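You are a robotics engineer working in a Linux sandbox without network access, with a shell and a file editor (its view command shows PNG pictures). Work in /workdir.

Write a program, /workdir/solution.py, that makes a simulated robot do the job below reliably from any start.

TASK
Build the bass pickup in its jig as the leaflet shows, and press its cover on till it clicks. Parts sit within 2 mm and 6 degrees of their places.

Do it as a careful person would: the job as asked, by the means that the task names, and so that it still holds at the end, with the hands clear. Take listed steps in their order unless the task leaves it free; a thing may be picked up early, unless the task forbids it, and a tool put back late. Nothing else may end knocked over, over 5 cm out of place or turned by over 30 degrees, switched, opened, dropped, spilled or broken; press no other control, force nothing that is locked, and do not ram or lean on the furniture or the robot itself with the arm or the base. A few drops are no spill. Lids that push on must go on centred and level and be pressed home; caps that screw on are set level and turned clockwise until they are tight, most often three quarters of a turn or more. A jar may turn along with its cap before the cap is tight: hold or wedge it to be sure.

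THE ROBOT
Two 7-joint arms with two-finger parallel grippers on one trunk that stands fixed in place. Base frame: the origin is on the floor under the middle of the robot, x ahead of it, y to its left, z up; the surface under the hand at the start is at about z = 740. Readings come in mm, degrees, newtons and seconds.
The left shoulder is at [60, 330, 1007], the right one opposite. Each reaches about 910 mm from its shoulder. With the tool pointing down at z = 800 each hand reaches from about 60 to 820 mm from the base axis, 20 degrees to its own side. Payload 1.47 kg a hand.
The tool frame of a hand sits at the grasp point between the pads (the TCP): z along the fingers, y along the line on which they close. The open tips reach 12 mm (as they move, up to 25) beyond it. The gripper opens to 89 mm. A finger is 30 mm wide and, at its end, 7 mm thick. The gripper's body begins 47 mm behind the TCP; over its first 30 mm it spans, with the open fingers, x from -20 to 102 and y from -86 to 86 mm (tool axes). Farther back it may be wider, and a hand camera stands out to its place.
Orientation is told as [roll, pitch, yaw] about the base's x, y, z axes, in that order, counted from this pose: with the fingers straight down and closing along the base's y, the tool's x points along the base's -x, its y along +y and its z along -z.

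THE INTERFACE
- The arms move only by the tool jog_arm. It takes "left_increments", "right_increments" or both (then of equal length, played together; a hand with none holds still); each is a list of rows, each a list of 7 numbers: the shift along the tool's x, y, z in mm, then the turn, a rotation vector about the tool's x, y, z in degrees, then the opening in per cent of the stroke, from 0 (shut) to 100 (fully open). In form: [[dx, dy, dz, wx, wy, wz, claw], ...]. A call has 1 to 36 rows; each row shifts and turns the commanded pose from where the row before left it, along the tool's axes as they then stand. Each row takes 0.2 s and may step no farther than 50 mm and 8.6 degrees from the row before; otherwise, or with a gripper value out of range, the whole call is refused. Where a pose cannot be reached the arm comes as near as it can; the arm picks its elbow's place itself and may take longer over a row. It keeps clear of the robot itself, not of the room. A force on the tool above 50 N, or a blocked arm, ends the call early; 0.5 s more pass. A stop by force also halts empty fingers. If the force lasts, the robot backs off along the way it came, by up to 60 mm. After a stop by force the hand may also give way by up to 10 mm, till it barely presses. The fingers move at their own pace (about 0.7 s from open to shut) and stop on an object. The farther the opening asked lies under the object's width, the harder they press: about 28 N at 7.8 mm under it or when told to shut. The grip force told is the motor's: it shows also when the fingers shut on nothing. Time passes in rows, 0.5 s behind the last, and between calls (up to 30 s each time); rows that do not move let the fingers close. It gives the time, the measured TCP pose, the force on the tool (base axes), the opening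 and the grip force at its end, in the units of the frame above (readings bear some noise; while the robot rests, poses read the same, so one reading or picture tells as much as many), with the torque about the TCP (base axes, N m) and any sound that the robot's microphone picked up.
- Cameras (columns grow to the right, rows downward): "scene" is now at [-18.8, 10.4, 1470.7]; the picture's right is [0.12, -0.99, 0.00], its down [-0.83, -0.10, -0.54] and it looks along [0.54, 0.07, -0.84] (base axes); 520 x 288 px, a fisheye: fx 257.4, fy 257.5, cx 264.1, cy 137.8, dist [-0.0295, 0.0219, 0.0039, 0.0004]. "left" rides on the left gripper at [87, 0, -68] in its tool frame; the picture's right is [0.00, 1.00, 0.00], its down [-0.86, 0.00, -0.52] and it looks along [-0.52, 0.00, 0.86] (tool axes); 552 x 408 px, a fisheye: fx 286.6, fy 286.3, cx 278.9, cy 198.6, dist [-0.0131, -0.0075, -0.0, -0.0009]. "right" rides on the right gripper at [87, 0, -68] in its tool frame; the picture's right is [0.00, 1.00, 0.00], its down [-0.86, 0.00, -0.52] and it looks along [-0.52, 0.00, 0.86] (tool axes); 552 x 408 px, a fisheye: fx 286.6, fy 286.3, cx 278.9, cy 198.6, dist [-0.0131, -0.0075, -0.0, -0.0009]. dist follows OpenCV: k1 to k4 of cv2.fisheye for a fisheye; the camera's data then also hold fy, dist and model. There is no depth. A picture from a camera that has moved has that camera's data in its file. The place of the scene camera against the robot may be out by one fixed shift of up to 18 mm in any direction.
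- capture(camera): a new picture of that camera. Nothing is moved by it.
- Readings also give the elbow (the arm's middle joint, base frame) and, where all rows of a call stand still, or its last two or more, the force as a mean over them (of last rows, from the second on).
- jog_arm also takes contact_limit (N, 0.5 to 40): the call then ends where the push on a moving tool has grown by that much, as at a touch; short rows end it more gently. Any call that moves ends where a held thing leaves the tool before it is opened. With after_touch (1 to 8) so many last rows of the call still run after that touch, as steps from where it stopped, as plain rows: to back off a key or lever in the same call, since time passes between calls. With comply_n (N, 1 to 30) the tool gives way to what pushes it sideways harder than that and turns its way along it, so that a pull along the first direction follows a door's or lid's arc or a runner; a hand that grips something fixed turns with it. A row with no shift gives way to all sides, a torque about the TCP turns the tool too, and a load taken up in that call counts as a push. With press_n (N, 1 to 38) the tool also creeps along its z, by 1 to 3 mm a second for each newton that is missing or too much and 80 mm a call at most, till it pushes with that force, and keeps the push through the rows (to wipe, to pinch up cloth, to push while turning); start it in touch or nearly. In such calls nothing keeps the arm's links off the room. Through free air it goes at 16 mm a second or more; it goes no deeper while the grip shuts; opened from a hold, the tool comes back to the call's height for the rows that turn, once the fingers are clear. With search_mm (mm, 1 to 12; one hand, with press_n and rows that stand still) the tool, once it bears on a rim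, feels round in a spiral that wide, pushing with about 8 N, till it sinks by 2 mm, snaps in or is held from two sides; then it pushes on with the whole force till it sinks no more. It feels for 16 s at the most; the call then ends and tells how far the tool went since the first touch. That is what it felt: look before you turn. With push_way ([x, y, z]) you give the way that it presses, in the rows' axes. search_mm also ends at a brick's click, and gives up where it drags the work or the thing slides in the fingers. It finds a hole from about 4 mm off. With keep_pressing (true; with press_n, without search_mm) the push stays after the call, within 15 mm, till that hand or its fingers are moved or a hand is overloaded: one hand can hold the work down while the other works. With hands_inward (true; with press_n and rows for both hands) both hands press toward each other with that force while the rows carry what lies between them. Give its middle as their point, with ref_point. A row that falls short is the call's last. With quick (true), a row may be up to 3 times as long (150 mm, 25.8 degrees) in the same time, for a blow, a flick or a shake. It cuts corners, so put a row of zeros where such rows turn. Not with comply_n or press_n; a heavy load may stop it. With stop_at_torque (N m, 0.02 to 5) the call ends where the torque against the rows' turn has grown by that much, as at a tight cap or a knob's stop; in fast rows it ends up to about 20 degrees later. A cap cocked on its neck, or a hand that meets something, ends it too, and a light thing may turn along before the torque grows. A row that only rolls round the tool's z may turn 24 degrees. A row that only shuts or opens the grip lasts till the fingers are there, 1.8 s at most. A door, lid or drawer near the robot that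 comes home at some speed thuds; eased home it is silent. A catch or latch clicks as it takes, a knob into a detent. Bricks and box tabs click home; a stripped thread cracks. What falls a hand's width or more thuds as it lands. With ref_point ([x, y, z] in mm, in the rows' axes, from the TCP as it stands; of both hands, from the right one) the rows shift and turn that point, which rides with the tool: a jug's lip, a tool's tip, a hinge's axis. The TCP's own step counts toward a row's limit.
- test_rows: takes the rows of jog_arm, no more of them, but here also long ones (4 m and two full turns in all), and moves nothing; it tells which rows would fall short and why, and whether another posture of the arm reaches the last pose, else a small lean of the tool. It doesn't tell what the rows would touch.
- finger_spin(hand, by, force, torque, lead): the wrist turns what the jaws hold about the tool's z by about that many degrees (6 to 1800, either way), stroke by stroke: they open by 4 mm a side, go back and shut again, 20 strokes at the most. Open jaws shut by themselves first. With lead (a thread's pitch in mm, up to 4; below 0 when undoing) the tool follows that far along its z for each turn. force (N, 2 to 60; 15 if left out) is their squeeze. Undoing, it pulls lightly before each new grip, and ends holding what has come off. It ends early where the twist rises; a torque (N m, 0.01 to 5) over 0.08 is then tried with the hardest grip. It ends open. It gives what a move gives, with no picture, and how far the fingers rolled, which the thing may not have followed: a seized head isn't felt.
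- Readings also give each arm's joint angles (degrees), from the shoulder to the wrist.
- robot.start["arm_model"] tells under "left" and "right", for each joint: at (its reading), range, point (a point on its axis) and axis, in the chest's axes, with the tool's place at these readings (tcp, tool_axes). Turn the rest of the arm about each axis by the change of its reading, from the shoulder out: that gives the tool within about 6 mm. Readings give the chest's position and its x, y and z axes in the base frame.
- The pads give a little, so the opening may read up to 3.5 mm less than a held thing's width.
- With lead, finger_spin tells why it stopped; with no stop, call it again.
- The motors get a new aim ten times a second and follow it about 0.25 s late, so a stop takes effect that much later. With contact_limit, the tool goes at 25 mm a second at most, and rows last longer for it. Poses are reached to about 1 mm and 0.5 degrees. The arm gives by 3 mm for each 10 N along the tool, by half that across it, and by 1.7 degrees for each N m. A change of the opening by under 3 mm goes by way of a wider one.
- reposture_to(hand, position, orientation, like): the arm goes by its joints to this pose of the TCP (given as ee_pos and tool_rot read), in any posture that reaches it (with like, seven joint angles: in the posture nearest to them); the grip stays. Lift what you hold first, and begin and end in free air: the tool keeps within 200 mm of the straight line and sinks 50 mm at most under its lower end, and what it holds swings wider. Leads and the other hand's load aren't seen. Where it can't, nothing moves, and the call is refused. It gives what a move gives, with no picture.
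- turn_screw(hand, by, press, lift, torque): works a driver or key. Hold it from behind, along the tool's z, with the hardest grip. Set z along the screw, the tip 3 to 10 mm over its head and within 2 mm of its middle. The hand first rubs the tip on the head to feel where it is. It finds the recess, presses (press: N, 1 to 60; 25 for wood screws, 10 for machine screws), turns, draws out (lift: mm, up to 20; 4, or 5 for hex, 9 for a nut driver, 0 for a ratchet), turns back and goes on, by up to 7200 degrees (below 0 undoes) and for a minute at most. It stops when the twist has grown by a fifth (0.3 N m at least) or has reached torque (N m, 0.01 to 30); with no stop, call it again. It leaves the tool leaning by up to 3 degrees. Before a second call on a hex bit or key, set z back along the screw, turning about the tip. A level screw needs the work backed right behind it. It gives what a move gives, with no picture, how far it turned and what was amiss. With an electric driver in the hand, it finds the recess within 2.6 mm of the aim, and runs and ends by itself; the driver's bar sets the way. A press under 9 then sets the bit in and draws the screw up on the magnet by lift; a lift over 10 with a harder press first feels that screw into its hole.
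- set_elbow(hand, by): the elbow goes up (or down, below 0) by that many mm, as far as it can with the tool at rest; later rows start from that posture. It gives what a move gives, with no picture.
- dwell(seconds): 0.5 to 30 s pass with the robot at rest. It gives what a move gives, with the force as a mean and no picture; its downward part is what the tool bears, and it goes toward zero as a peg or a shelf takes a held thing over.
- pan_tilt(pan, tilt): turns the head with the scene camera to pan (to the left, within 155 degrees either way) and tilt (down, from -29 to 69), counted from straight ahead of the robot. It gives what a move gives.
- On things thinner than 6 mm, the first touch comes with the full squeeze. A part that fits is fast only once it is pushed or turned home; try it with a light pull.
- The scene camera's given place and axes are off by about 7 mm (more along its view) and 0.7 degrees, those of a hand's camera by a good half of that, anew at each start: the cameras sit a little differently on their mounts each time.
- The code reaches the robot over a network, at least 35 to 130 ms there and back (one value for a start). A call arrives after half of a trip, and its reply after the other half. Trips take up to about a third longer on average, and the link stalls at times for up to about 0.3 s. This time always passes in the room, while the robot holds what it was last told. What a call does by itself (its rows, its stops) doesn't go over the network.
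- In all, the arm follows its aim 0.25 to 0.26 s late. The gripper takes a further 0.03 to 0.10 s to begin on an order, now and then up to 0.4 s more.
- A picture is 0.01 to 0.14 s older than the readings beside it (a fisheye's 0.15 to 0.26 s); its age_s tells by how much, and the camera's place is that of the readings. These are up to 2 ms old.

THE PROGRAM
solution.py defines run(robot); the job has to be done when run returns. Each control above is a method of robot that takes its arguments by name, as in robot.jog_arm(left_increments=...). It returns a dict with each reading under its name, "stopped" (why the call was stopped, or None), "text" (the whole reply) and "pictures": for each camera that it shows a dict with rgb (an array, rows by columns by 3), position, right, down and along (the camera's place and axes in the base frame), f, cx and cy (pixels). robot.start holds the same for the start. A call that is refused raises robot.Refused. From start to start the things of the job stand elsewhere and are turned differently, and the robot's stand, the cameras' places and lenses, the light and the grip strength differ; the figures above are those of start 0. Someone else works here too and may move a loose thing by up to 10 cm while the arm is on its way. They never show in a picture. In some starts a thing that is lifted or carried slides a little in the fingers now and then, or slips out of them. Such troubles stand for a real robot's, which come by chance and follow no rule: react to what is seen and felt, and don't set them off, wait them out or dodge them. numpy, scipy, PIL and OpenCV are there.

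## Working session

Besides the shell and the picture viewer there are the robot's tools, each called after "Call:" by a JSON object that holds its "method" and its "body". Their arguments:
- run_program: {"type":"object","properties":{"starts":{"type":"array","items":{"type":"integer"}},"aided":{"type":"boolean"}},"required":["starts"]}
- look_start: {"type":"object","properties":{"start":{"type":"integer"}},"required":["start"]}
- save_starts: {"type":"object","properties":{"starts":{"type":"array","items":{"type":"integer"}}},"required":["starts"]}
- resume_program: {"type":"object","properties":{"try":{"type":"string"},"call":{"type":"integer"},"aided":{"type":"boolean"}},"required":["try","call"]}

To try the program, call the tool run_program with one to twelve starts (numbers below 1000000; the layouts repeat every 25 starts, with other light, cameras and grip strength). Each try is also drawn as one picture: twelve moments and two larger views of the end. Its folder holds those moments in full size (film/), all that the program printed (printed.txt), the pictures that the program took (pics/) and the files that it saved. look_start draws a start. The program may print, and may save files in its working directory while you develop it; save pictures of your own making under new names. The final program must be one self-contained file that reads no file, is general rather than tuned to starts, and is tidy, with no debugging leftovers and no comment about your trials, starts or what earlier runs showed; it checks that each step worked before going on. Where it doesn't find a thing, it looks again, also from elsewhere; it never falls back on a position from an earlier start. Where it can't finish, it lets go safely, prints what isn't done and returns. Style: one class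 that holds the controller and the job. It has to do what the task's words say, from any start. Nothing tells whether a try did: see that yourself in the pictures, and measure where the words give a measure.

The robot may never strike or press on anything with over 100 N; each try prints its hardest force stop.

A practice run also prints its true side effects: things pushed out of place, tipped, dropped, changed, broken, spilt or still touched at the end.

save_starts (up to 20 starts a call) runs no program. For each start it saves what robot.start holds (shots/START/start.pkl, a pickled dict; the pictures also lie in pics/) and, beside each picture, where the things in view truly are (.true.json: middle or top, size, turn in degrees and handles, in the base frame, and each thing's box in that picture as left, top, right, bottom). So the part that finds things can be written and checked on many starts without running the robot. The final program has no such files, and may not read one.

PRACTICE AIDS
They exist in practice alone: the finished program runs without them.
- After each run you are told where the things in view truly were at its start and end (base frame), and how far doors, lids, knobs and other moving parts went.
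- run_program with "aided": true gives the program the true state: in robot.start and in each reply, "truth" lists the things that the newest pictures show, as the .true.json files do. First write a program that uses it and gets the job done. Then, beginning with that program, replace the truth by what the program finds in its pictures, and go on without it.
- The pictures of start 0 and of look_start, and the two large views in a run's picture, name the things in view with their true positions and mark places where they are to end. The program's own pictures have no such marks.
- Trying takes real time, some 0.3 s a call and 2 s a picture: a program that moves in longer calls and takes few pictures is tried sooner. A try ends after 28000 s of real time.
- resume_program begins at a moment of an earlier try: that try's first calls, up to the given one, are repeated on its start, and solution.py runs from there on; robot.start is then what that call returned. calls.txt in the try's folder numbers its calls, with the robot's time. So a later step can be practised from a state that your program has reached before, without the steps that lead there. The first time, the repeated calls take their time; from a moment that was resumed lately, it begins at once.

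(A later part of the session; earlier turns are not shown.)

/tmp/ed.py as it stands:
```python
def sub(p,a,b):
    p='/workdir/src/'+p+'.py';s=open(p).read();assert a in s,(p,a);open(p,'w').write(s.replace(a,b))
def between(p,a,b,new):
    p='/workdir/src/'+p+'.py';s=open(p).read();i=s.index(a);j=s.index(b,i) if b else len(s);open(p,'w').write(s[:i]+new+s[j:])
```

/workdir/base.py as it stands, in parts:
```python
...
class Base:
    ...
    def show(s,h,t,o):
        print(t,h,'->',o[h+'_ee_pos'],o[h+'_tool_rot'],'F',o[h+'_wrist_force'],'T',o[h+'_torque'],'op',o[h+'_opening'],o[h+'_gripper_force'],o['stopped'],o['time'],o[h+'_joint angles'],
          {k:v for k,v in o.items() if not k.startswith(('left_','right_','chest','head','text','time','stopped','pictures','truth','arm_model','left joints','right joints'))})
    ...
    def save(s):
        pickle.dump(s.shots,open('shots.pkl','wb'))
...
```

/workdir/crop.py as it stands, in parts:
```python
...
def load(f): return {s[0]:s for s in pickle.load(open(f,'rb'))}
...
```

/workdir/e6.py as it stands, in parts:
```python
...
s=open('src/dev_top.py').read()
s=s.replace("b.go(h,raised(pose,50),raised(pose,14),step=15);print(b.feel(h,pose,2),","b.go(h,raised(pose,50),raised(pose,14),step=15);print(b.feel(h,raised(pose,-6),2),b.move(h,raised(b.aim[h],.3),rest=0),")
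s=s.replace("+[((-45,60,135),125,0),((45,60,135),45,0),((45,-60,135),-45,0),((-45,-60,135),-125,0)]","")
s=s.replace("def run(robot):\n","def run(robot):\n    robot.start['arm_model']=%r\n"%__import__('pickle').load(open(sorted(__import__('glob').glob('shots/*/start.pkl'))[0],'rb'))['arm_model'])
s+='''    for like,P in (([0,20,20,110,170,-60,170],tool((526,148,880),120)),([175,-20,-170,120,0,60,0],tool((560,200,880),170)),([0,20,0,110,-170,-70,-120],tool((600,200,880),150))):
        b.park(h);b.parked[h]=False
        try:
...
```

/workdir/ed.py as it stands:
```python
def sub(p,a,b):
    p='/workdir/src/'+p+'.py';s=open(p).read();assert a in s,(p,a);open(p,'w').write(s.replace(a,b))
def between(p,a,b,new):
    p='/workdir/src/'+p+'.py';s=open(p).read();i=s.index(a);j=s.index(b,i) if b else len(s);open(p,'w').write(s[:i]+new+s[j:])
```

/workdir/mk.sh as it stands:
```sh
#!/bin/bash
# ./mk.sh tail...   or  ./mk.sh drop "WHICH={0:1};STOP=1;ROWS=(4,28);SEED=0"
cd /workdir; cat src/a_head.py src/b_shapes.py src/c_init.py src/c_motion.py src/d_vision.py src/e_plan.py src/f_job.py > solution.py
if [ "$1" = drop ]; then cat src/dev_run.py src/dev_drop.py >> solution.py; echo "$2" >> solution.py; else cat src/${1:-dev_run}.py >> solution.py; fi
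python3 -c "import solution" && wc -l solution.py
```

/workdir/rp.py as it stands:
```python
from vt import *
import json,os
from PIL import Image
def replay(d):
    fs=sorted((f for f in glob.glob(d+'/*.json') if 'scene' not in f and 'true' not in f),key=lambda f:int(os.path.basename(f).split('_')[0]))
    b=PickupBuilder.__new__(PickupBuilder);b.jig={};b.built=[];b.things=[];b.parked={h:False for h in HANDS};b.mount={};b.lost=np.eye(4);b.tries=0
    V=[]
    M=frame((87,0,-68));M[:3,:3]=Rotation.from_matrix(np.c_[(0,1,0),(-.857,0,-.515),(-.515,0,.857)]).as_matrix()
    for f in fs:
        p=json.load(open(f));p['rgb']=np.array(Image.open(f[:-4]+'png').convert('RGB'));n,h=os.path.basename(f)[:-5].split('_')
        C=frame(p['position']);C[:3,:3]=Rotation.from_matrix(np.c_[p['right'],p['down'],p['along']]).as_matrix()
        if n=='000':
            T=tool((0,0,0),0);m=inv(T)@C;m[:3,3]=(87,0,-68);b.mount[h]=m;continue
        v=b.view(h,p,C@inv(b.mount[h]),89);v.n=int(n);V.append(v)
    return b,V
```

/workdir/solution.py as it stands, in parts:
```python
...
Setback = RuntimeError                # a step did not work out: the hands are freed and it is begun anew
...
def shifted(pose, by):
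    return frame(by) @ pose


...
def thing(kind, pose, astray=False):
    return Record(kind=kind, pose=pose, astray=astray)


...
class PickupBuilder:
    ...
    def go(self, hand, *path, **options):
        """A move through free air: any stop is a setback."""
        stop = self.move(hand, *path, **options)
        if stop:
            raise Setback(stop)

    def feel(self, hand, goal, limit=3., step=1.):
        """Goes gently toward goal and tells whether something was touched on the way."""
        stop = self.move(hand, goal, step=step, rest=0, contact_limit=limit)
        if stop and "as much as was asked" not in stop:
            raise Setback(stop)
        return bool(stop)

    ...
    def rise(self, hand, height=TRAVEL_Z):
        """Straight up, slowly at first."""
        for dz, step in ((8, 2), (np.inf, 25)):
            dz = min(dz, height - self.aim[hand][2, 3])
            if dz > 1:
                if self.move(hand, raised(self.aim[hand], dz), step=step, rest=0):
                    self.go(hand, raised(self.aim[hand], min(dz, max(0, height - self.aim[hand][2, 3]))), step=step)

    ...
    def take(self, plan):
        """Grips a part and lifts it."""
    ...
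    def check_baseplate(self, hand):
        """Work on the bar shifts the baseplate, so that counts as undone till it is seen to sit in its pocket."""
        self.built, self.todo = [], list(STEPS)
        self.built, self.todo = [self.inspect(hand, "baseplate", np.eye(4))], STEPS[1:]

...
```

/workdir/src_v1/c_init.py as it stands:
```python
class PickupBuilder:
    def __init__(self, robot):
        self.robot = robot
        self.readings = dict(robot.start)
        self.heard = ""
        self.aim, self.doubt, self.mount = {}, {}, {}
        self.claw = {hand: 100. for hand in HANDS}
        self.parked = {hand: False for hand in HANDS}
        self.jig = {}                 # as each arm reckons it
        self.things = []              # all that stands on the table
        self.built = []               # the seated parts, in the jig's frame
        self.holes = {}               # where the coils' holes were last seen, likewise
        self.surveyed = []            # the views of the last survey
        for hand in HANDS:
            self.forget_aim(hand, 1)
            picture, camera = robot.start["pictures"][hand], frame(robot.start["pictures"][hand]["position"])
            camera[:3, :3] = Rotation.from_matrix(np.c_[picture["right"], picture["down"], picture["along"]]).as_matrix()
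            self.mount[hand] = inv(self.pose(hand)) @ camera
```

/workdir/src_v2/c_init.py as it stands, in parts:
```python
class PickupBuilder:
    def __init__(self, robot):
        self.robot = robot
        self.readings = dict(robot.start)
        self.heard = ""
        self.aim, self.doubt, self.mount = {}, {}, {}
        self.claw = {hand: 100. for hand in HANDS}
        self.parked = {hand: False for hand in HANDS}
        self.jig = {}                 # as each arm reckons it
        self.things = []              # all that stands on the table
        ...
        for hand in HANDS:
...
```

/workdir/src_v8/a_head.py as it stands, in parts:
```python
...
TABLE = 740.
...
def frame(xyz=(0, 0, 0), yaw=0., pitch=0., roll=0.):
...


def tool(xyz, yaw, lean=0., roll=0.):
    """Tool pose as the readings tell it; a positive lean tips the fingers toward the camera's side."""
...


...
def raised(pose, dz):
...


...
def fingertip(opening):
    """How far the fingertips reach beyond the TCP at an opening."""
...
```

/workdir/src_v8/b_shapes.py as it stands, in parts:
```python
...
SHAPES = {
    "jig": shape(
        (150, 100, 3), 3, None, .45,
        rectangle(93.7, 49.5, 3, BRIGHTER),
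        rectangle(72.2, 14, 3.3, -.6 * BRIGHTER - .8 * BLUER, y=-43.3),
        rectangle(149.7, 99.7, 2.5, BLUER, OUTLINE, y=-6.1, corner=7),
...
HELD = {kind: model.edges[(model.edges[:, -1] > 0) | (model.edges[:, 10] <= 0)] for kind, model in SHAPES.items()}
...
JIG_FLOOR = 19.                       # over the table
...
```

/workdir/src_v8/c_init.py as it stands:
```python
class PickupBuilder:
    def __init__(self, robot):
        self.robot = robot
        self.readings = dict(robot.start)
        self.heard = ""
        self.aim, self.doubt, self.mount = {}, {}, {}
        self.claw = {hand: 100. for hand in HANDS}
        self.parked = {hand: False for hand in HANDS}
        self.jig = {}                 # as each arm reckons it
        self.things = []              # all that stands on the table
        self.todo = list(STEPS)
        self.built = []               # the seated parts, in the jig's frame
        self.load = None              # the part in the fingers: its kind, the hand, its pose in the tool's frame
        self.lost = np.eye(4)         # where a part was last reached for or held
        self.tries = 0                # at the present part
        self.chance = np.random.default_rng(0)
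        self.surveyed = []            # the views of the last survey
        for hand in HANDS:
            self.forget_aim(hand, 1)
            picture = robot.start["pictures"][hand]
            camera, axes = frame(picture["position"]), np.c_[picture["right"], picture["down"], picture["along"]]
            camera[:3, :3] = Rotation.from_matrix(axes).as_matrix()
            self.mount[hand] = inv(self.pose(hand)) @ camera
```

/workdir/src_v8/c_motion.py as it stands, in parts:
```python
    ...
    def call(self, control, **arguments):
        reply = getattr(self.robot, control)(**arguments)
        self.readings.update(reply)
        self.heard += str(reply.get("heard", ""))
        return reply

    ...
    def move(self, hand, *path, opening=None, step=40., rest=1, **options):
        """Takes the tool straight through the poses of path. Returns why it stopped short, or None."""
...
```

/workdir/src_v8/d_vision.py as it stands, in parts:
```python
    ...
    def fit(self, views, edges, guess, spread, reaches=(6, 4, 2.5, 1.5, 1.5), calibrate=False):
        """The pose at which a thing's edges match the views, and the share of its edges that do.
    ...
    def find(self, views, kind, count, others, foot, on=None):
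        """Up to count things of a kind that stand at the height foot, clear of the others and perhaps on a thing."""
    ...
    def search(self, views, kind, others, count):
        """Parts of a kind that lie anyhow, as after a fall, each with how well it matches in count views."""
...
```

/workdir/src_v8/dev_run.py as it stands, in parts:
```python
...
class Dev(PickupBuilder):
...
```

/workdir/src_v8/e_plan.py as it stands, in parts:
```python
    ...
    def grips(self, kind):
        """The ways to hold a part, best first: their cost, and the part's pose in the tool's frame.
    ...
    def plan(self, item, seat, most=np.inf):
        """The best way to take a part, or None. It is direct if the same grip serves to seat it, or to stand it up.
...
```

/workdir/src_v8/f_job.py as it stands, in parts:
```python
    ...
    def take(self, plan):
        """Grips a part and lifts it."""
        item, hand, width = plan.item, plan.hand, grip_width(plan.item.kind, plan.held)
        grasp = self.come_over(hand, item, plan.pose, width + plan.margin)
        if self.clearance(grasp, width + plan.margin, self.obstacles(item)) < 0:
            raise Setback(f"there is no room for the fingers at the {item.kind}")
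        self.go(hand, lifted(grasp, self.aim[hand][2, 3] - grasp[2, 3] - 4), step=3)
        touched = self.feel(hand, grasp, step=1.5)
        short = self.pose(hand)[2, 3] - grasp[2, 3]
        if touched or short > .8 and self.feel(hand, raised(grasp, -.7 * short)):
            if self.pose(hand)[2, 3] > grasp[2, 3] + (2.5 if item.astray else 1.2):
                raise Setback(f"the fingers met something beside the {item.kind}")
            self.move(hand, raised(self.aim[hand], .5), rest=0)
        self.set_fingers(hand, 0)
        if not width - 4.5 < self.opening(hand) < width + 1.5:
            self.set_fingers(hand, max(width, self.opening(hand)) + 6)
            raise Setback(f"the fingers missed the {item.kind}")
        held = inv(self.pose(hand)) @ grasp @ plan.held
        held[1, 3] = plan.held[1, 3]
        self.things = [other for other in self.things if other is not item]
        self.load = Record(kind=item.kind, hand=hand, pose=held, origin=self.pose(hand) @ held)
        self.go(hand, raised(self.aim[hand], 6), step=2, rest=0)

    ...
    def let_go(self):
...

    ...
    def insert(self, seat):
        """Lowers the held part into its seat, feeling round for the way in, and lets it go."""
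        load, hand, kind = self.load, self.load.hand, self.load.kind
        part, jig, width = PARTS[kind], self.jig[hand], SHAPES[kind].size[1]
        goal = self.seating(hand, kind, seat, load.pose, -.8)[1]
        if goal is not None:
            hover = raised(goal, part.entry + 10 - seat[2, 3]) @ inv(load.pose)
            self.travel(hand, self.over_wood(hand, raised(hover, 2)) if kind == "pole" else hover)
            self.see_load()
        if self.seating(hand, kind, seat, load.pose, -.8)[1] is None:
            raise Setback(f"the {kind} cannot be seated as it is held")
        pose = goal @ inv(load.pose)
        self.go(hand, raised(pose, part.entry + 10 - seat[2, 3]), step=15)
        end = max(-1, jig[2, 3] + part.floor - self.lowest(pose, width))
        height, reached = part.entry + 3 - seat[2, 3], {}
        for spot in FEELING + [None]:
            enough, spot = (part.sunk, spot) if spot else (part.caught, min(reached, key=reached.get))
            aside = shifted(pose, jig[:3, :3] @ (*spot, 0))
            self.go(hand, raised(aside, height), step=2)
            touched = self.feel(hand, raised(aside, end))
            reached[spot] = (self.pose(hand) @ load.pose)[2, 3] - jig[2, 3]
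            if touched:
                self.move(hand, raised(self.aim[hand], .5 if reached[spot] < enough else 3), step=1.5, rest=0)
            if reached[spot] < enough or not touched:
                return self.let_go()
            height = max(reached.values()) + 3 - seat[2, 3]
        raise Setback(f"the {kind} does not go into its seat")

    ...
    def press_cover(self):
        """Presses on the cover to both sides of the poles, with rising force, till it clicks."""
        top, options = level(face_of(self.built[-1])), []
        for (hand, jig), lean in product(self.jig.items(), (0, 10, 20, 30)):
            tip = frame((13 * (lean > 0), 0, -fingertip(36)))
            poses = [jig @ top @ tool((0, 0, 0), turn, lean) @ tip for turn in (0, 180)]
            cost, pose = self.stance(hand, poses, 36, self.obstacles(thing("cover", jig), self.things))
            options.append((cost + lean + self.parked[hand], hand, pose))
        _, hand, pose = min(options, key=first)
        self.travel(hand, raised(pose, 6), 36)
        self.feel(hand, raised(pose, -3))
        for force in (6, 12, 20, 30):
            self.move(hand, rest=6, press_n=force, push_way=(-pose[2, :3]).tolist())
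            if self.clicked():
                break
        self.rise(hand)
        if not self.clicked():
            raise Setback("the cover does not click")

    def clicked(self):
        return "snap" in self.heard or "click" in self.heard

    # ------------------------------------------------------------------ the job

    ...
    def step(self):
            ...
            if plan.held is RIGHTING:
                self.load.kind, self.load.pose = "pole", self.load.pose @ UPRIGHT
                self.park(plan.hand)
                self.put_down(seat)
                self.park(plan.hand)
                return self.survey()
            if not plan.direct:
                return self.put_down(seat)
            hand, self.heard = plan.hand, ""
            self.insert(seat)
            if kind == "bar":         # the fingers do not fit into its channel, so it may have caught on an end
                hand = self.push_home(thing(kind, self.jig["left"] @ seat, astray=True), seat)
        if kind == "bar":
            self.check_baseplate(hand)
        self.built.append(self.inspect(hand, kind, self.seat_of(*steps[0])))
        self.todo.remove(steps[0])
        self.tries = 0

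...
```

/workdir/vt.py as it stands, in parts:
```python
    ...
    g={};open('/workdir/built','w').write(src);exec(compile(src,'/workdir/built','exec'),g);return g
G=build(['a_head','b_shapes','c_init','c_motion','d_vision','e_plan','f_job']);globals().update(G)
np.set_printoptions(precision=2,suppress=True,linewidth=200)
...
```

View /workdir/runs/053_start321/film.png

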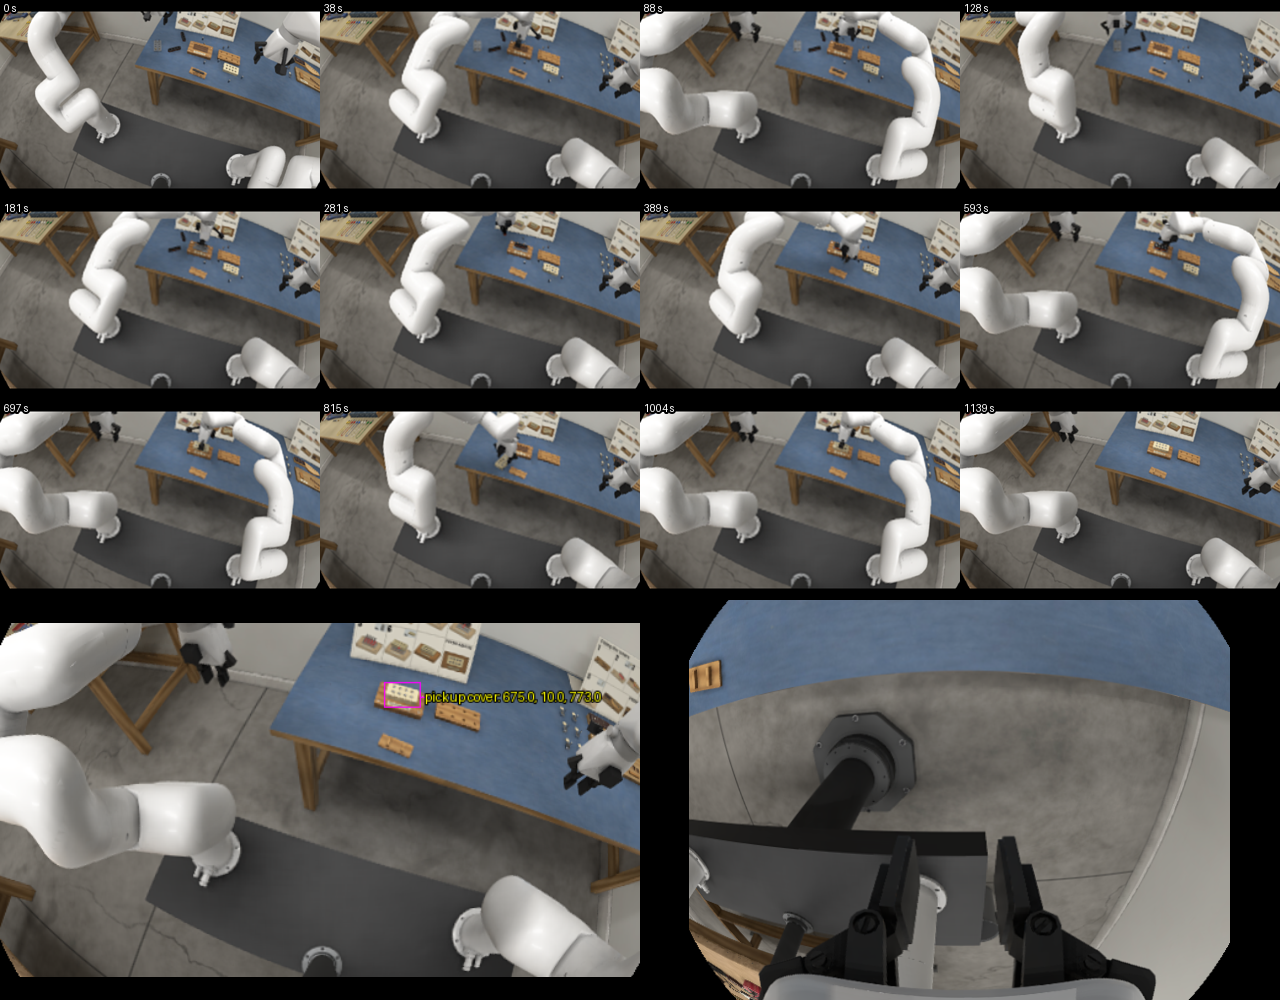

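```bash
cd /workdir; cat > d5.py <<'E'
from rp import *
b,V=replay('keep321')
rough=b.find(V[:1],'jig',1,[],TABLE+JIG_FLOOR)[0].pose;J={}
for h,vs in (('left',V[1:6]),('right',V[6:11])):
    rough,m=b.fit(vs,SHAPES['jig'].edges,rough,(10,10,5,.05,.05,3),(24,16,12,8,5,3,2,1.5,1.5),calibrate=True);J[h]=rough;print(h,show(rough),m)
b.jig=J
pickle.dump((b.mount,J),open('cal321.pkl','wb'))
N={v.n:v for v in V}
ims=[N[n].lens['rgb'][::-1,::-1] for n in (489,498,509,586,600,621,643,653,664)]
Image.fromarray(np.vstack([np.hstack(ims[i:i+3]) for i in (0,3,6)])).save('v/a.png')
for n in (489,494,498,509,638,643,653,664): print(n,show(N[n].tool))
E
python3 d5.py
```

```text
left [675.27   9.25 759.54   0.03   0.04 -90.14] 0.9927953890489913
right [674.62  10.5  759.11   0.01   0.12 -90.07] 0.9524276606179499
489 [ 670.45  -13.26  824.59 -178.79   -0.07   29.84]
494 [ 592.01 -198.26  855.05 -179.71    0.     87.34]
498 [ 591.61 -197.64  793.27 -179.98    0.     87.32]
509 [674.78  10.4  824.17 179.8   -0.    90.16]
638 [ 536.09   83.74  854.76 -179.5     0.    -22.37]
643 [ 537.3    83.65  794.45 -179.49    0.    -22.38]
653 [674.95  10.31 825.44 179.98   0.   -90.24]
664 [ 675.06    9.04  825.37 -179.39   -0.    -90.23]
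```

View /workdir/v/a.png

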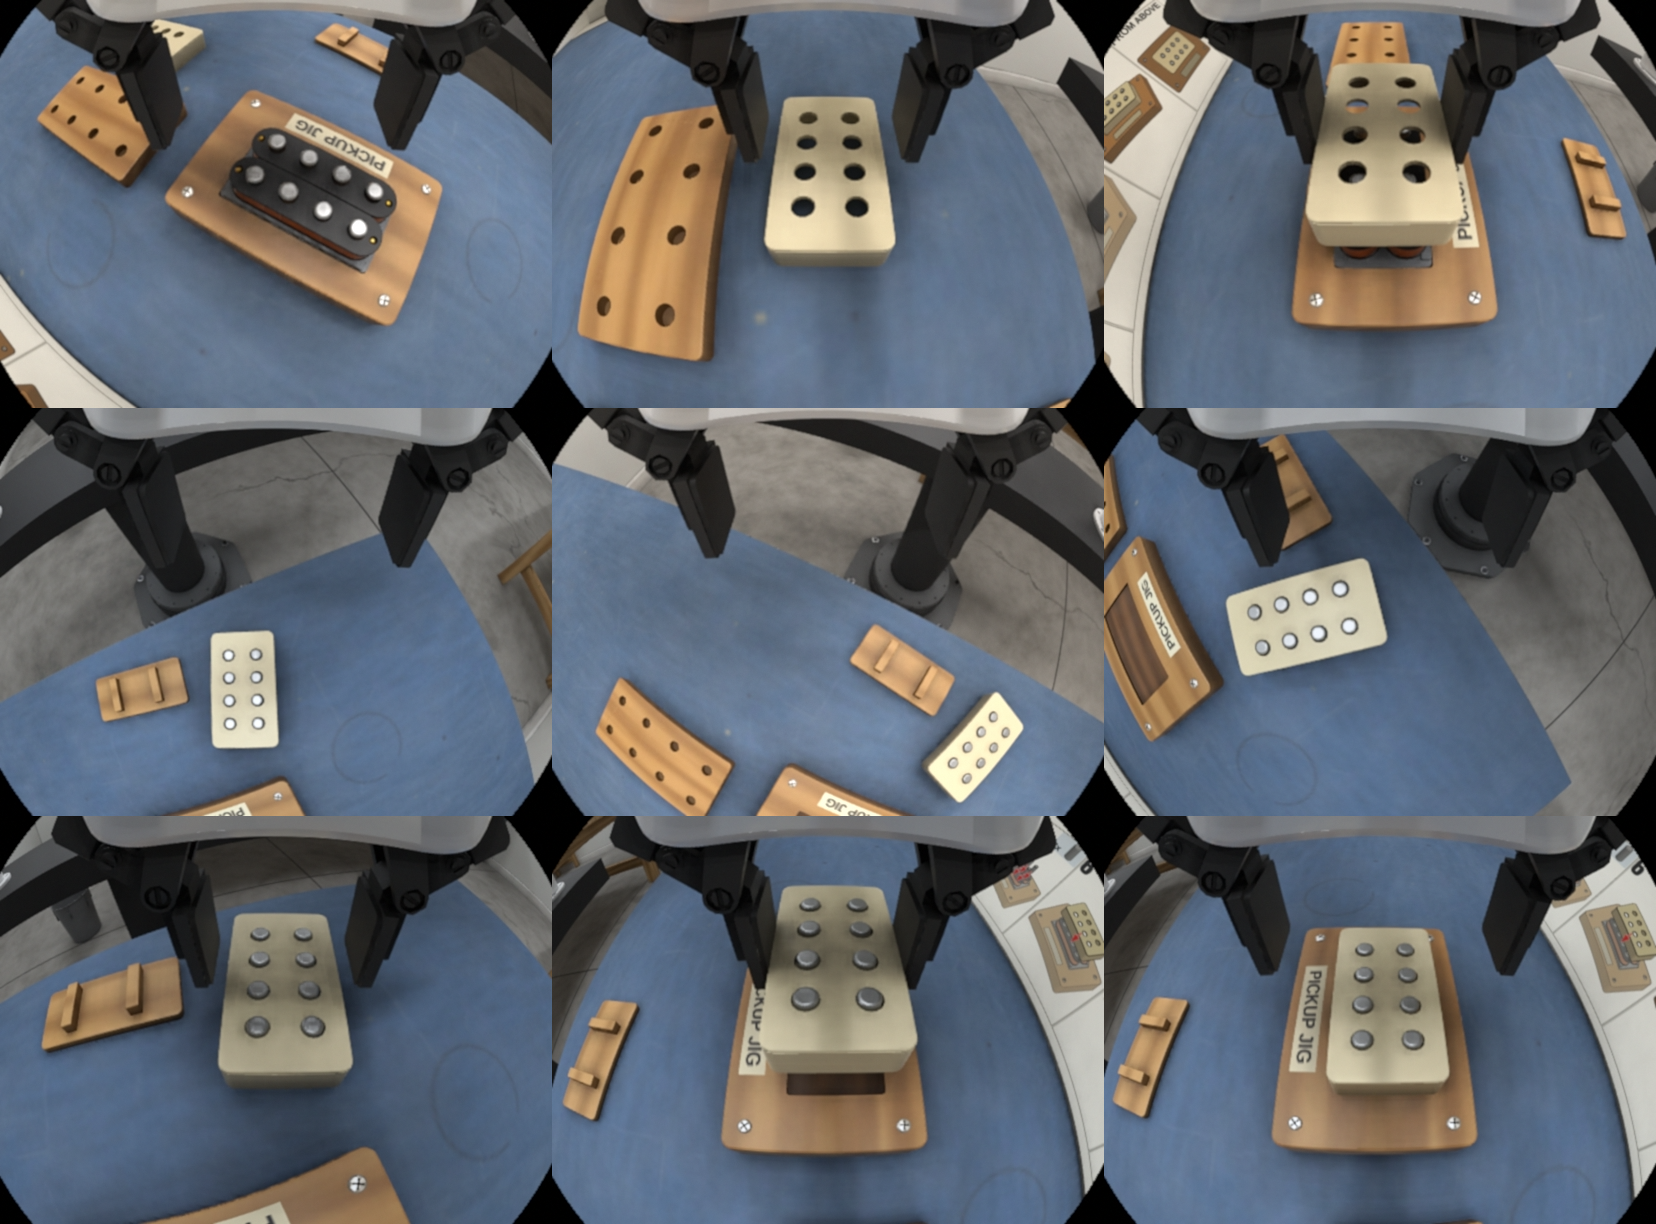

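```bash
cd /workdir; cat > d6.py <<'E'
from rp import *
b,V=replay('keep321');b.mount,b.jig=pickle.load(open('cal321.pkl','rb'));N={v.n:v for v in V}
P=frame((592,-198,740),87)
for n,o in((494,88),(498,59)):
    N[n].opening=o;Q,m=b.fit([N[n]],SHAPES['cover'].edges,P,(4,4,4,2,2,3));print(n,show(Q),m)
v=N[509];v.opening=52
held=b.grips('cover')[0][1] if 0 else inv(tool((0,0,7),0)@frame((0,0,-fingertip(53))));print(show(held))
E=v.tool@held;print('exp',show(E))
for sp in ((1.5,.3,.8,1,3,.5),(4,4,4,3,3,3)):
  for dz in (0,-3,-6):
    Q,m=b.fit([v],HELD['cover'],raised(E,dz),sp);print(sp,dz,show(Q),round(m,2))
E
python3 d6.py; sed -n '503,590p' runs/053_start321/calls.txt | awk '{printf "%s:%s:%s ", $1,$2,substr($4,1,3)}'
```

```text
494 [ 591.89 -197.09  740.28    0.43    0.11   86.87] 1.0
498 [ 592.24 -197.15  740.6     0.18    0.11   86.91] 1.0
[ -0.     0.    29.24 180.     0.   180.  ]
exp [674.88  10.45 794.93   0.2    0.09 -89.84]
(1.5, 0.3, 0.8, 1, 3, 0.5) 0 [675.13  10.91 795.3    0.06  -0.02 -89.9 ] 0.9
(1.5, 0.3, 0.8, 1, 3, 0.5) -3 [675.12  10.77 795.18   0.04  -0.07 -89.91] 0.9
(1.5, 0.3, 0.8, 1, 3, 0.5) -6 [674.94  16.71 794.48  -0.15   1.11 -90.14] 0.35
(4, 4, 4, 3, 3, 3) 0 [675.15  10.94 795.33   0.11  -0.01 -89.89] 0.9
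(4, 4, 4, 3, 3, 3) -3 [675.15  10.94 795.32   0.11  -0.01 -89.89] 0.9
(4, 4, 4, 3, 3, 3) -6 [675.35  17.48 795.09   1.67   0.6  -90.09] 0.35
503:682.3:jog 504:683.3:jog 505:684.4:jog 506:686.3:jog 507:687.5:jog 508:688.8:jog 509:691.0:jog 510:691.9:jog 511:693.3:jog 512:695.4:jog 513:696.5:jog 514:697.9:jog 515:699.9:jog 516:701.0:jog 517:702.1:jog 518:704.2:jog 519:705.1:jog 520:706.3:jog 521:707.8:jog 522:709.1:jog 523:711.8:rep 524:716.5:jog 525:717.8:jog 526:719.9:jog 527:720.6:jog 528:722.0:jog 529:723.5:jog 530:724.9:jog 531:726.4:jog 532:728.8:rep 533:731.8:jog 534:732.8:dwe 535:732.9:cap 536:735.0:jog 537:736.1:dwe 538:736.1:cap 539:738.5:jog 540:739.5:dwe 541:739.6:cap 542:741.7:jog 543:742.8:dwe 544:742.8:cap 545:744.9:rep 546:748.0:jog 547:749.0:dwe 548:749.1:cap 549:751.2:jog 550:752.3:dwe 551:752.3:cap 552:754.7:jog 553:755.7:dwe 554:755.8:cap 555:757.9:jog 556:758.9:dwe 557:759.0:cap 558:761.6:rep 559:765.2:jog 560:766.5:jog 561:767.6:dwe 562:767.6:cap 563:769.0:jog 564:769.7:jog 565:772.0:jog 566:773.4:jog 567:774.4:dwe 568:774.5:cap 569:776.0:jog 570:776.8:jog 571:782.7:jog 572:784.0:jog 573:785.1:dwe 574:785.1:cap 575:786.7:jog 576:787.4:jog 577:790.8:jog 578:792.1:jog 579:793.2:dwe 580:793.2:cap 581:807.9:jog 582:808.7:jog 583:809.8:jog 584:810.9:dwe 585:810.9:cap 586:812.5:jog 587:814.2:jog 588:815.2:dwe 589:815.3:cap 590:816.5:jog 
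```

```bash
cd /workdir; for s in 311 312 313 314 315 316 317 318 319 320 322; do tail -32 runs/053_start$s/calls.txt | awk 'NR>1{printf "%.1f%s ", $2-p, ($4=="capture"?"C":"")}{p=$2}'; echo; done; sed -n '455,523p' runs/053_start321/calls.txt | awk 'NR>1{printf "%.1f%s ", $2-p, ($4=="capture"?"C":"")}{p=$2}'; echo; grep -h -i "snap\|click" runs/04[67]*/log.txt runs/052*/log.txt | cut -c1-160 | awk '{$1="";print substr($0,1,70)}' | sort | uniq -c | sort -rn | head -8; grep -h "!!" runs/04[67]*/log.txt runs/052*/log.txt | awk '{$1="";print substr($0,1,45)}' | sort | uniq -c | sort -rn | head
```

```text
1.1 0.0C 1.2 3.4 1.9 1.4 1.5 0.8 4.2 1.1 1.1 0.1C 1.0 1.5 5.9 0.8 1.4 1.6 1.5 0.8 1.4 1.0 0.1C 1.2 2.6 1.7 1.7 1.0 1.4 0.7 2.4 
1.7 1.1 0.0C 1.2 3.4 1.5 1.4 1.3 1.0 5.7 1.2 1.0 0.1C 1.0 1.5 5.8 1.3 1.6 1.3 0.7 1.4 1.1 0.0C 1.2 2.3 1.8 1.6 0.9 1.3 0.8 2.1 
2.6 1.0 0.1C 1.3 3.4 1.4 1.4 1.4 0.8 5.0 1.2 1.1 0.1C 1.1 1.7 5.6 1.4 1.6 1.4 0.9 1.6 1.1 0.1C 1.3 2.7 1.8 1.6 1.0 1.6 1.0 2.3 
1.8 1.0 0.1C 1.2 3.3 1.4 1.1 1.4 0.9 6.3 1.2 1.0 0.1C 0.9 1.6 5.6 1.3 1.6 1.5 0.9 1.4 1.0 0.1C 1.2 2.7 1.7 1.6 0.9 1.6 0.7 2.5 
1.0 0.1C 1.2 3.2 1.4 1.3 1.4 1.0 3.7 1.2 1.1 0.1C 1.0 1.5 6.0 0.8 1.4 1.5 1.4 0.8 1.8 1.1 0.0C 1.2 2.6 1.8 1.6 1.0 1.5 0.8 2.4 
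1.2 0.1C 1.3 3.4 1.5 1.4 1.5 1.0 2.6 1.2 1.2 0.1C 1.1 1.6 6.2 0.9 1.2 1.6 1.7 1.0 1.6 1.2 0.2C 1.2 2.5 1.8 1.7 1.0 1.7 0.8 2.1 
1.7 1.1 0.0C 1.2 3.4 1.3 1.2 1.3 0.8 2.6 1.1 1.1 0.0C 1.0 1.5 5.6 1.4 1.5 1.4 0.7 1.4 1.0 0.1C 1.2 2.3 1.8 1.5 1.0 1.3 0.9 2.6 
1.5 1.1 0.0C 1.2 3.3 1.4 1.3 1.6 0.9 4.3 1.2 1.0 0.1C 0.9 1.6 5.7 1.4 1.5 1.4 0.8 1.6 1.0 0.1C 1.2 2.3 1.8 1.3 1.1 1.7 0.7 2.3 
3.4 0.8 1.3 1.4 1.6 0.7 3.2 1.2 1.0 0.1C 1.0 1.6 5.4 0.9 1.0 2.4 1.3 1.6 1.6 0.7 1.4 1.0 0.1C 1.2 2.6 1.7 1.4 1.0 1.4 0.7 2.2 
1.8 1.0 0.1C 1.2 3.3 1.4 1.3 1.6 0.9 3.8 1.1 1.1 0.0C 1.0 1.6 5.7 1.6 1.5 1.6 0.9 1.6 1.0 0.1C 1.1 2.9 1.7 1.6 1.0 1.3 0.8 2.5 
3.2 1.3 1.4 1.5 0.8 3.1 1.2 1.0 0.1C 1.0 1.5 5.6 1.2 0.9 2.8 0.7 1.4 1.5 1.4 0.7 1.6 1.1 0.0C 1.2 3.0 1.7 1.4 1.0 1.3 0.8 2.3 
1.5 0.8 2.3 1.1 1.1 0.0C 1.0 1.5 5.1 1.0 0.9 1.7 0.9 0.9 2.6 1.0 1.1 2.4 1.1 1.0 1.7 1.2 0.9 2.3 1.0 0.9 2.2 0.9 1.2 2.2 1.2 1.1 1.7 1.0 1.1 2.2 0.9 1.2 2.0 0.9 1.3 2.2 0.9 1.2 1.9 1.0 1.1 2.0 1.0 1.1 1.9 1.2 1.3 2.2 0.9 1.4 2.1 1.1 1.4 2.0 1.1 1.1 2.1 0.9 1.2 1.5 1.3 2.7 
      5  !! jog_arm stopped in row 9 (right hand): the force on the tool chang
      4  !! jog_arm stopped in row 25 (right hand): the force on the tool chan
      3  !! jog_arm stopped in row 10 (right hand): the force on the tool chan
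      1  !! jog_arm stopped in row 8 (right hand): the force on the tool chang
      1  !! jog_arm stopped in row 10 (left hand): the force on the tool chang
      1  !! jog_arm None snap [] [right, [676.00, 11.00, 806.90], 36.40]
      1  !! jog_arm None snap [] [right, [675.80, -39.30, 806.90], 36.90]
      1  !! jog_arm None snap [] [right, [675.70, 14.90, 810.30], 36.90]
      5  !! jog_arm stopped in row 9 (right hand): th
      4  !! jog_arm stopped in row 25 (right hand): t
      3  !! jog_arm stopped in row 10 (right hand): t
      1  !! jog_arm stopped in row 8 (right hand): th
      1  !! jog_arm stopped in row 6 (right hand): th
      1  !! jog_arm stopped in row 3 (right hand): th
      1  !! jog_arm stopped in row 10 (left hand): th
      1  !! jog_arm None snap [] [right, [676.00, 11.
      1  !! jog_arm None snap [] [right, [675.80, -39
      1  !! jog_arm None snap [] [right, [675.70, 14.
```

```bash
cd /workdir; python3 - <<'E'
import glob,re,collections
C=collections.Counter();heard=collections.Counter()
for f in sorted(glob.glob('runs/0[345]*/log.txt')):
    st=None;L=open(f).read().split('\n');fe=[]
    for l in L:
        m=re.match(r'\s*[\d.]+ (insert|press_cover|slide|take|put_down|inspect|survey)',l)
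        if m: st=m.group(1)
        if 'take <item=<kind=' in l: kind=re.search(r'kind=([a-z ]+) pose',l).group(1)
        if '!!' in l:
            h=re.search(r' (\S+) \[\]',l)
            if h and h.group(1)!='None': heard[(h.group(1),st,kind)]+=1
        if st=='insert' and kind=='cover' and ' feel ' in l:
            fe.append(('T' if 'True' in l else 'f')+re.search(r'miss \[\s*\S+\s+\S+\s+(\S+?)\s*\]',l).group(1))
    if len(fe)>1: print(f[5:-8],fe)
    C[len(fe)]+=1
print(C);print(heard)
E
```

```text
036_start81 ['T22.27', 'T22.27', 'T22.37', 'T22.17', 'T22.27', 'T22.27', 'T22.27', 'T22.27', 'T22.37', 'T22.17', 'T22.47', 'T22.27', 'T22.37', 'T22.17', 'T22.27', 'T22.37', 'T22.27', 'T22.37', 'T22.17', 'T1.63']
036_start82 ['T4.93', 'f0.43']
037_start102 ['T4.97', 'T5.17', 'T5.27', 'f0.87']
039_start153 ['T5.07', 'T0.57']
039_start154 ['T4.22', 'T4.62', 'f1.22']
043_start38 ['T3.63', 'T0.83']
046_start200 ['T5.03', 'f0.73']
047_start212 ['T4.31', 'f1.61']
052_start207 ['T3.93', 'T3.93', 'f0.53']
052_start212 ['T5.31', 'T0.51']
Counter({1: 57, 0: 49, 2: 6, 3: 2, 20: 1, 4: 1})
Counter({('snap', 'press_cover', 'cover'): 47, ('snap', 'insert', 'cover'): 20, ('snap', 'slide', 'cover'): 7, ('thud', 'survey', 'baseplate'): 1})
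```

```bash
cd /workdir; python3 - <<'E'
from ed import *
sub('c_init','''        self.heard = ""
''','''        self.clicked = False          # whether the cover has been heard to snap on
''')
sub('c_motion','''        self.heard += str(reply.get("heard", ""))
''','''        self.clicked |= len(self.todo) < 2 and any(sound in str(reply.get("heard")) for sound in ("snap", "click"))
''')
sub('f_job','''        height, reached = part.entry + 3 - seat[2, 3], {}
''','''        height, reached, clicked = part.entry + 3 - seat[2, 3], {}, self.clicked
''')
sub('f_job','''                self.move(hand, raised(self.aim[hand], .5 if reached[spot] < enough else 3), step=1.5, rest=0)
            if reached[spot] < enough or not touched:
                return self.let_go()
''','''                self.move(hand, raised(self.aim[hand], .5), rest=0)
            if reached[spot] < enough or not touched or (self.clicked and not clicked):
                return self.let_go()
            self.move(hand, raised(self.aim[hand], 2.5), step=1.5, rest=0)
''')
sub('f_job','''    def clicked(self):
        return "snap" in self.heard or "click" in self.heard

''','')
sub('f_job','self.clicked()','self.clicked')
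sub('f_job','''            hand, self.heard = plan.hand, ""
''','''            hand = plan.hand
''')
E
grep -n "heard\|clicked" src/[a-f]_*.py src/dev_drop.py; grep -B3 -A28 "take <item=<kind=cover" runs/036_start81/log.txt | cut -c1-210 | head -14; cat src/dev_drop.py; grep -h SLID runs/04[67]*/log.txt runs/052*/log.txt runs/039*/log.txt | cut -c1-130 | head -50
```

```text
src/c_init.py:5:        self.clicked = False          # whether the cover has been heard to snap on
src/c_motion.py:6:        self.clicked |= len(self.todo) < 2 and any(sound in str(reply.get("heard")) for sound in ("snap", "click"))
src/f_job.py:218:        height, reached, clicked = part.entry + 3 - seat[2, 3], {}, self.clicked
src/f_job.py:227:            if reached[spot] < enough or not touched or (self.clicked and not clicked):
src/f_job.py:276:            if self.clicked:
src/f_job.py:279:        if not self.clicked:
src/f_job.py:370:            print("The pickup is built and its cover has clicked.")
1281.1 inspect left pole [ 10.25 -10.89   2.     0.     0.     0.  ]
1284.0     fit S:pole [157] [613.96  -0.36 761.71  -0.01  -0.02 -90.07] q 0.88 d [ 0.38 -0.21  0.36  0.01  0.02  0.  ] [[614.00, 0.00], 761.00, -2.00, 0]
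1284.0  -> inspect <kind=pole pose=[ 10.63 -11.1    2.36   0.01   0.02   0.  ] astray=False>
1284.0 take <item=<kind=cover pose=[ 520.09 -128.68  740.24    0.      0.     21.65] astray=False> hand=left held=[ -0.     0.    29.24 180.     0.   180.  ] pose=[ 520.09 -128.68  769.48  180.     -0.     21.6
1290.2     fit T:cover [158] [ 520.67 -128.52  740.64    0.      0.07   21.53] q 1.00 d [ 0.6  -0.07  0.4   0.    0.07 -0.12] [[520.00, -129.00], 740.00, -158.00, 0]
1293.2     fit T:cover [159] [ 520.77 -128.4   740.79   -0.      0.13   21.63] q 1.00 d [ 0.14  0.08  0.34 -0.01  0.05  0.1 ] [[520.00, -129.00], 740.00, -158.00, 0]
1297.9     feel False at [ 521.3 -129.2  769.3] miss [ 0.53 -0.8  -0.55] F [-0.40, 0.00, 0.20]
1299.3     shut 53.50 27.60
1300.7 insert [ 0.41  0.45  5.    0.    0.   -0.11]
1306.2   ~~ SLID cover [ 1.32 18.64 45.64] [571.00, -58.00, 760.00] tilt 25 open 58.30 jog_arm
1306.2   ~~ INJECT cover row 9 [584.2 -44.3 825.3]
1308.4   ~~ NEW pickup cover [571.00, -58.00, 760.00] 139.00 25 jog_arm [584.3 -44.5 833.1]
1308.4 SETBACK in insert the cover slipped out of the fingers
1313.2 survey
import os
class Drop(Dev):
    """opens the fingers in mid-carry"""
    def __init__(s,robot,which,stop):
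        super().__init__(robot);s.which=dict(which);s.stop=stop;s.left=None;s.blind=False
        s.rng=np.random.default_rng(int(abs(robot.start['left_ee_pos'][0]*1000+robot.start['right_ee_pos'][1]*77+robot.start['pictures']['scene']['position'][0]*1e4))+SEED)
    def take(s,plan):
        s.left=None;super().take(plan);n=len(s.built)
        if s.which.get(n,0)>0 and 'fallen' not in plan.item.kind: s.which[n]-=1;s.left=int(s.rng.integers(*ROWS))
    def find_stray(s,kind):
        r=super().find_stray(kind);s.blind=not r;return r
    def step(s):
        if len(s.built)>=s.stop or s.tries>9 or s.blind: raise KeyboardInterrupt
        super().step()
    def call(s,control,**k):
        if control=='jog_arm' and s.load and s.left is not None and s.claw[s.load.hand]==0:
            key=s.load.hand+'_increments';rows=k[key]
            if 'contact_limit' in k: s.left=0
            if s.left<len(rows):
                w=(grip_width(s.load.kind,s.load.pose)+5)/.885;i=s.left;s.left=None;z=[0.]*6
                rows=rows[:i]+[r[:6]+[w] for r in (rows[i:i+2]*('contact_limit' not in k)+[z]*3)[:3]]
                super().call(control,**{key:rows[:36]});h=s.load.hand;load,s.load=s.load,None
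                s.say('  ~~ INJECT',load.kind,'row',i,s.pose(h)[:3,3])
                o=super().call(control,**{key:[[0,0,-8,0,0,0,w]]+[z+[0]]*5});s.load=load;o['stopped']='injected';return o
            s.left-=len(rows)
        return super().call(control,**k)
def run(robot):
    b=Drop(robot,WHICH,STOP);t=time.time()
    try: b.run()
    except KeyboardInterrupt: pass
    except Exception as e:
        b.say(traceback.format_exc());print('EXC',repr(e))
    print('built',len(b.built),'robot time',b.readings['time'],'real',round(time.time()-t))
    pickle.dump((b.shots,b.fits,b.mount,b.jig,b.strays),open('shots.pkl','wb'))
 724.9   ~~ SLID pole [0.81 0.72 1.2 ] [592.00, 158.00, 766.00] tilt 2 open 9.80 jog_arm
 575.9   ~~ SLID pole [ 3.48  1.69 54.9 ] [510.00, 101.00, 754.00] tilt 17 open 2.20 jog_arm
1249.2   ~~ SLID pole [ 0.17 -0.58  1.8 ] [614.00, 2.00, 794.00] tilt 1 open 9.10 jog_arm
 197.9   ~~ SLID bar [-5.64  3.39 13.91] [514.00, -21.00, 757.00] tilt 4 open 0.20 jog_arm
 215.2   ~~ SLID baseplate [-1.64  0.04 -0.03] [577.00, 111.00, 772.00] tilt 0 open 48.10 jog_arm
1261.0   ~~ SLID cover [-0.93  0.48  1.54] [576.00, 111.00, 804.00] tilt 1 open 53.40 jog_arm
 160.0   ~~ SLID baseplate [0.17 0.05 1.67] [625.00, 58.00, 780.00] tilt 2 open 47.50 jog_arm
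 165.6   ~~ SLID baseplate [ 0.42 -0.25  5.  ] [675.00, 60.00, 770.00] tilt 0 open 53.10 jog_arm
 368.1   ~~ SLID bar [ 0.09  0.45 41.9 ] [531.00, 21.00, 757.00] tilt 0 open 16.10 jog_arm
 611.9   ~~ SLID coil [ -4.54 -30.4   40.43] [697.00, 298.00, 746.00] tilt 0 open 27.30 jog_arm
 837.9   ~~ SLID pole [-2.08 32.13 15.8 ] [669.00, 86.00, 792.00] tilt 0 open 14.40 jog_arm
1248.7   ~~ SLID cover [ 0.09  1.21 23.6 ] [675.00, 61.00, 774.00] tilt 0 open 58.50 jog_arm
 163.4   ~~ SLID baseplate [0.55 1.05 5.21] [625.00, -40.00, 770.00] tilt 0 open 53.50 jog_arm
 377.9   ~~ SLID bar [-0.05 -1.57 13.3 ] [625.00, -39.00, 764.00] tilt 0 open 16.30 jog_arm
 633.7   ~~ SLID coil [-27.94  -6.21  40.17] [625.00, 54.00, 761.00] tilt 158 open 27.20 jog_arm
 958.5   ~~ SLID pole [-1.1   0.66 25.69] [637.00, -68.00, 773.00] tilt 0 open 14.40 jog_arm
1285.4   ~~ SLID cover [-31.49  17.32  34.18] [567.00, -240.00, 759.00] tilt 10 open 58.30 jog_arm
 161.4   ~~ SLID baseplate [-27.   -15.48  25.2 ] [547.00, 28.00, 761.00] tilt 31 open 52.80 jog_arm
 407.2   ~~ SLID bar [-0.7  -0.89  7.81] [626.00, -89.00, 764.00] tilt 0 open 16.00 jog_arm
 675.7   ~~ SLID coil [26.52 10.88 37.46] [746.00, 160.00, 746.00] tilt 0 open 27.00 jog_arm
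 909.8   ~~ SLID pole [ 1.18  0.07 22.6 ] [637.00, -118.00, 773.00] tilt 0 open 14.20 jog_arm
1246.3   ~~ SLID cover [-13.47  16.56  54.7 ] [539.00, -184.00, 750.00] tilt 0 open 59.10 jog_arm
 164.1   ~~ SLID baseplate [-0.04 -0.99 12.2 ] [675.00, -40.00, 770.00] tilt 0 open 53.60 jog_arm
 373.2   ~~ SLID bar [-0.16  0.6   5.1 ] [675.00, -40.00, 764.00] tilt 0 open 16.00 jog_arm
 628.3   ~~ SLID coil [ 0.82 -0.59 28.5 ] [664.00, -40.00, 773.00] tilt 0 open 26.90 jog_arm
 948.4   ~~ SLID pole [ 0.55  0.7  22.3 ] [687.00, -69.00, 773.00] tilt 0 open 14.60 jog_arm
1269.9   ~~ SLID cover [-3.19 -0.58 35.4 ] [575.00, -391.00, 750.00] tilt 0 open 58.70 jog_arm
 169.4   ~~ SLID baseplate [-1.28 -0.64  4.87] [675.00, -40.00, 770.00] tilt 0 open 53.50 jog_arm
 371.3   ~~ SLID bar [-0.29 -2.05 33.89] [673.00, -40.00, 766.00] tilt 21 open 16.20 jog_arm
 866.1   ~~ SLID coil [-22.99 -38.54  49.71] [720.00, 70.00, 751.00] tilt 90 open 27.10 jog_arm
1319.3   ~~ SLID pole [-10.72 -14.03  60.58] [586.00, -129.00, 745.00] tilt 90 open 14.60 jog_arm
1943.4   ~~ SLID cover [ 1.26  5.96 35.47] [534.00, -178.00, 750.00] tilt 0 open 58.30 jog_arm
 159.3   ~~ SLID baseplate [-45.78  25.84  23.83] [549.00, 26.00, 762.00] tilt 13 open 53.40 jog_arm
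 382.3   ~~ SLID bar [ -2.17 -49.92  33.89] [575.00, -91.00, 765.00] tilt 0 open 15.80 jog_arm
 684.8   ~~ SLID coil [ 4.39 -1.5  58.01] [692.00, -110.00, 746.00] tilt 0 open 27.30 jog_arm
1033.8   ~~ SLID pole [ 1.01  0.48 23.2 ] [637.00, -118.00, 773.00] tilt 0 open 14.20 jog_arm
1384.2   ~~ SLID cover [-33.56 -34.1   55.66] [514.00, -209.00, 750.00] tilt 0 open 58.50 jog_arm
 172.4   ~~ SLID baseplate [-0.5   0.21  4.79] [625.00, 60.00, 770.00] tilt 0 open 53.60 jog_arm
 383.7   ~~ SLID bar [ 3.66 57.   55.09] [537.00, 53.00, 743.00] tilt 0 open 16.00 jog_arm
 691.9   ~~ SLID coil [ 0.68  1.22 16.3 ] [614.00, 61.00, 773.00] tilt 0 open 27.30 jog_arm
1035.4   ~~ SLID pole [-9.01  0.29  8.47] [629.00, 27.00, 785.00] tilt 89 open 14.30 jog_arm
1779.8   ~~ SLID pole [ 0.2  -0.39  1.7 ] [635.00, 8.00, 802.00] tilt 1 open 9.20 jog_arm
1901.8   ~~ SLID cover [ 0.68 -0.18 30.8 ] [625.00, 60.00, 774.00] tilt 0 open 58.70 jog_arm
 155.7   ~~ SLID baseplate [ -6.27 -26.39  34.44] [626.00, 242.00, 751.00] tilt 0 open 53.40 jog_arm
 271.9   ~~ SLID bar [-0.86  1.75  7.91] [674.00, 11.00, 764.00] tilt 0 open 16.00 jog_arm
 521.8   ~~ SLID coil [20.27  7.26 35.17] [687.00, 10.00, 773.00] tilt 0 open 27.20 jog_arm
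 847.8   ~~ SLID pole [  9.2  -16.53  29.6 ] [687.00, 1.00, 773.00] tilt 0 open 14.40 jog_arm
1441.5   ~~ SLID cover [-68.26 -28.89  30.92] [645.00, -58.00, 774.00] tilt 24 open 58.20 jog_arm
 159.5   ~~ SLID baseplate [-4.2   0.4  10.28] [675.00, -38.00, 771.00] tilt 2 open 53.80 jog_arm
 557.1   ~~ SLID bar [ 0.63 -1.15 40.3 ] [525.00, 3.00, 757.00] tilt 0 open 16.30 jog_arm
```

```bash
cd /workdir; cat > src/dev_fault.py <<'E'
_see,_insert,_inspect=Dev.see_load,Dev.insert,Dev.inspect
def mode(s): return int(abs(s.robot.start['left_ee_pos'][0]+s.robot.start['right_ee_pos'][1])*10)%3
def see(s):
    _see(s)
    if s.load.kind=='cover' and not getattr(s,'f1',0):
        s.f1=1;s.load.pose=shifted(s.load.pose,(0,0,-3));print('FAULT cover depth')
def insert(s,seat):
    if s.load.kind=='bar' and mode(s)>0 and getattr(s,'f2',0)<2:
        s.f2=getattr(s,'f2',0)+1;raise Setback('FAULT bar')
    return _insert(s,seat)
def check(s,hand):
    if mode(s)!=1 and not getattr(s,'f3',0):
        s.f3=1;print('FAULT shove baseplate, mode',mode(s))
        item=thing('baseplate',s.jig['left']@s.built[0].pose,True);built,s.built=s.built,[]
        plan=s.plan(item,np.eye(4));s.take(plan);h=plan.hand;rng=np.random.default_rng(int(abs(s.robot.start['left_ee_pos'][1])*10))
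        s.go(h,shifted(s.aim[h],(*rng.uniform(2.5,7,2)*rng.choice((-1,1),2),0))@frame(yaw=rng.uniform(-6,6)),step=2)
        s.feel(h,raised(s.aim[h],-6));s.let_go();s.rise(h);s.built=built;hand=h
    return PickupBuilder.check_baseplate(s,hand)
Dev.see_load,Dev.insert,Dev.check_baseplate=see,insert,check
E
./mk.sh; cat src/dev_fault.py >> solution.py; python3 -c "import solution"; rm -rf runs/053*/pics
```

```text
1494 solution.py
```

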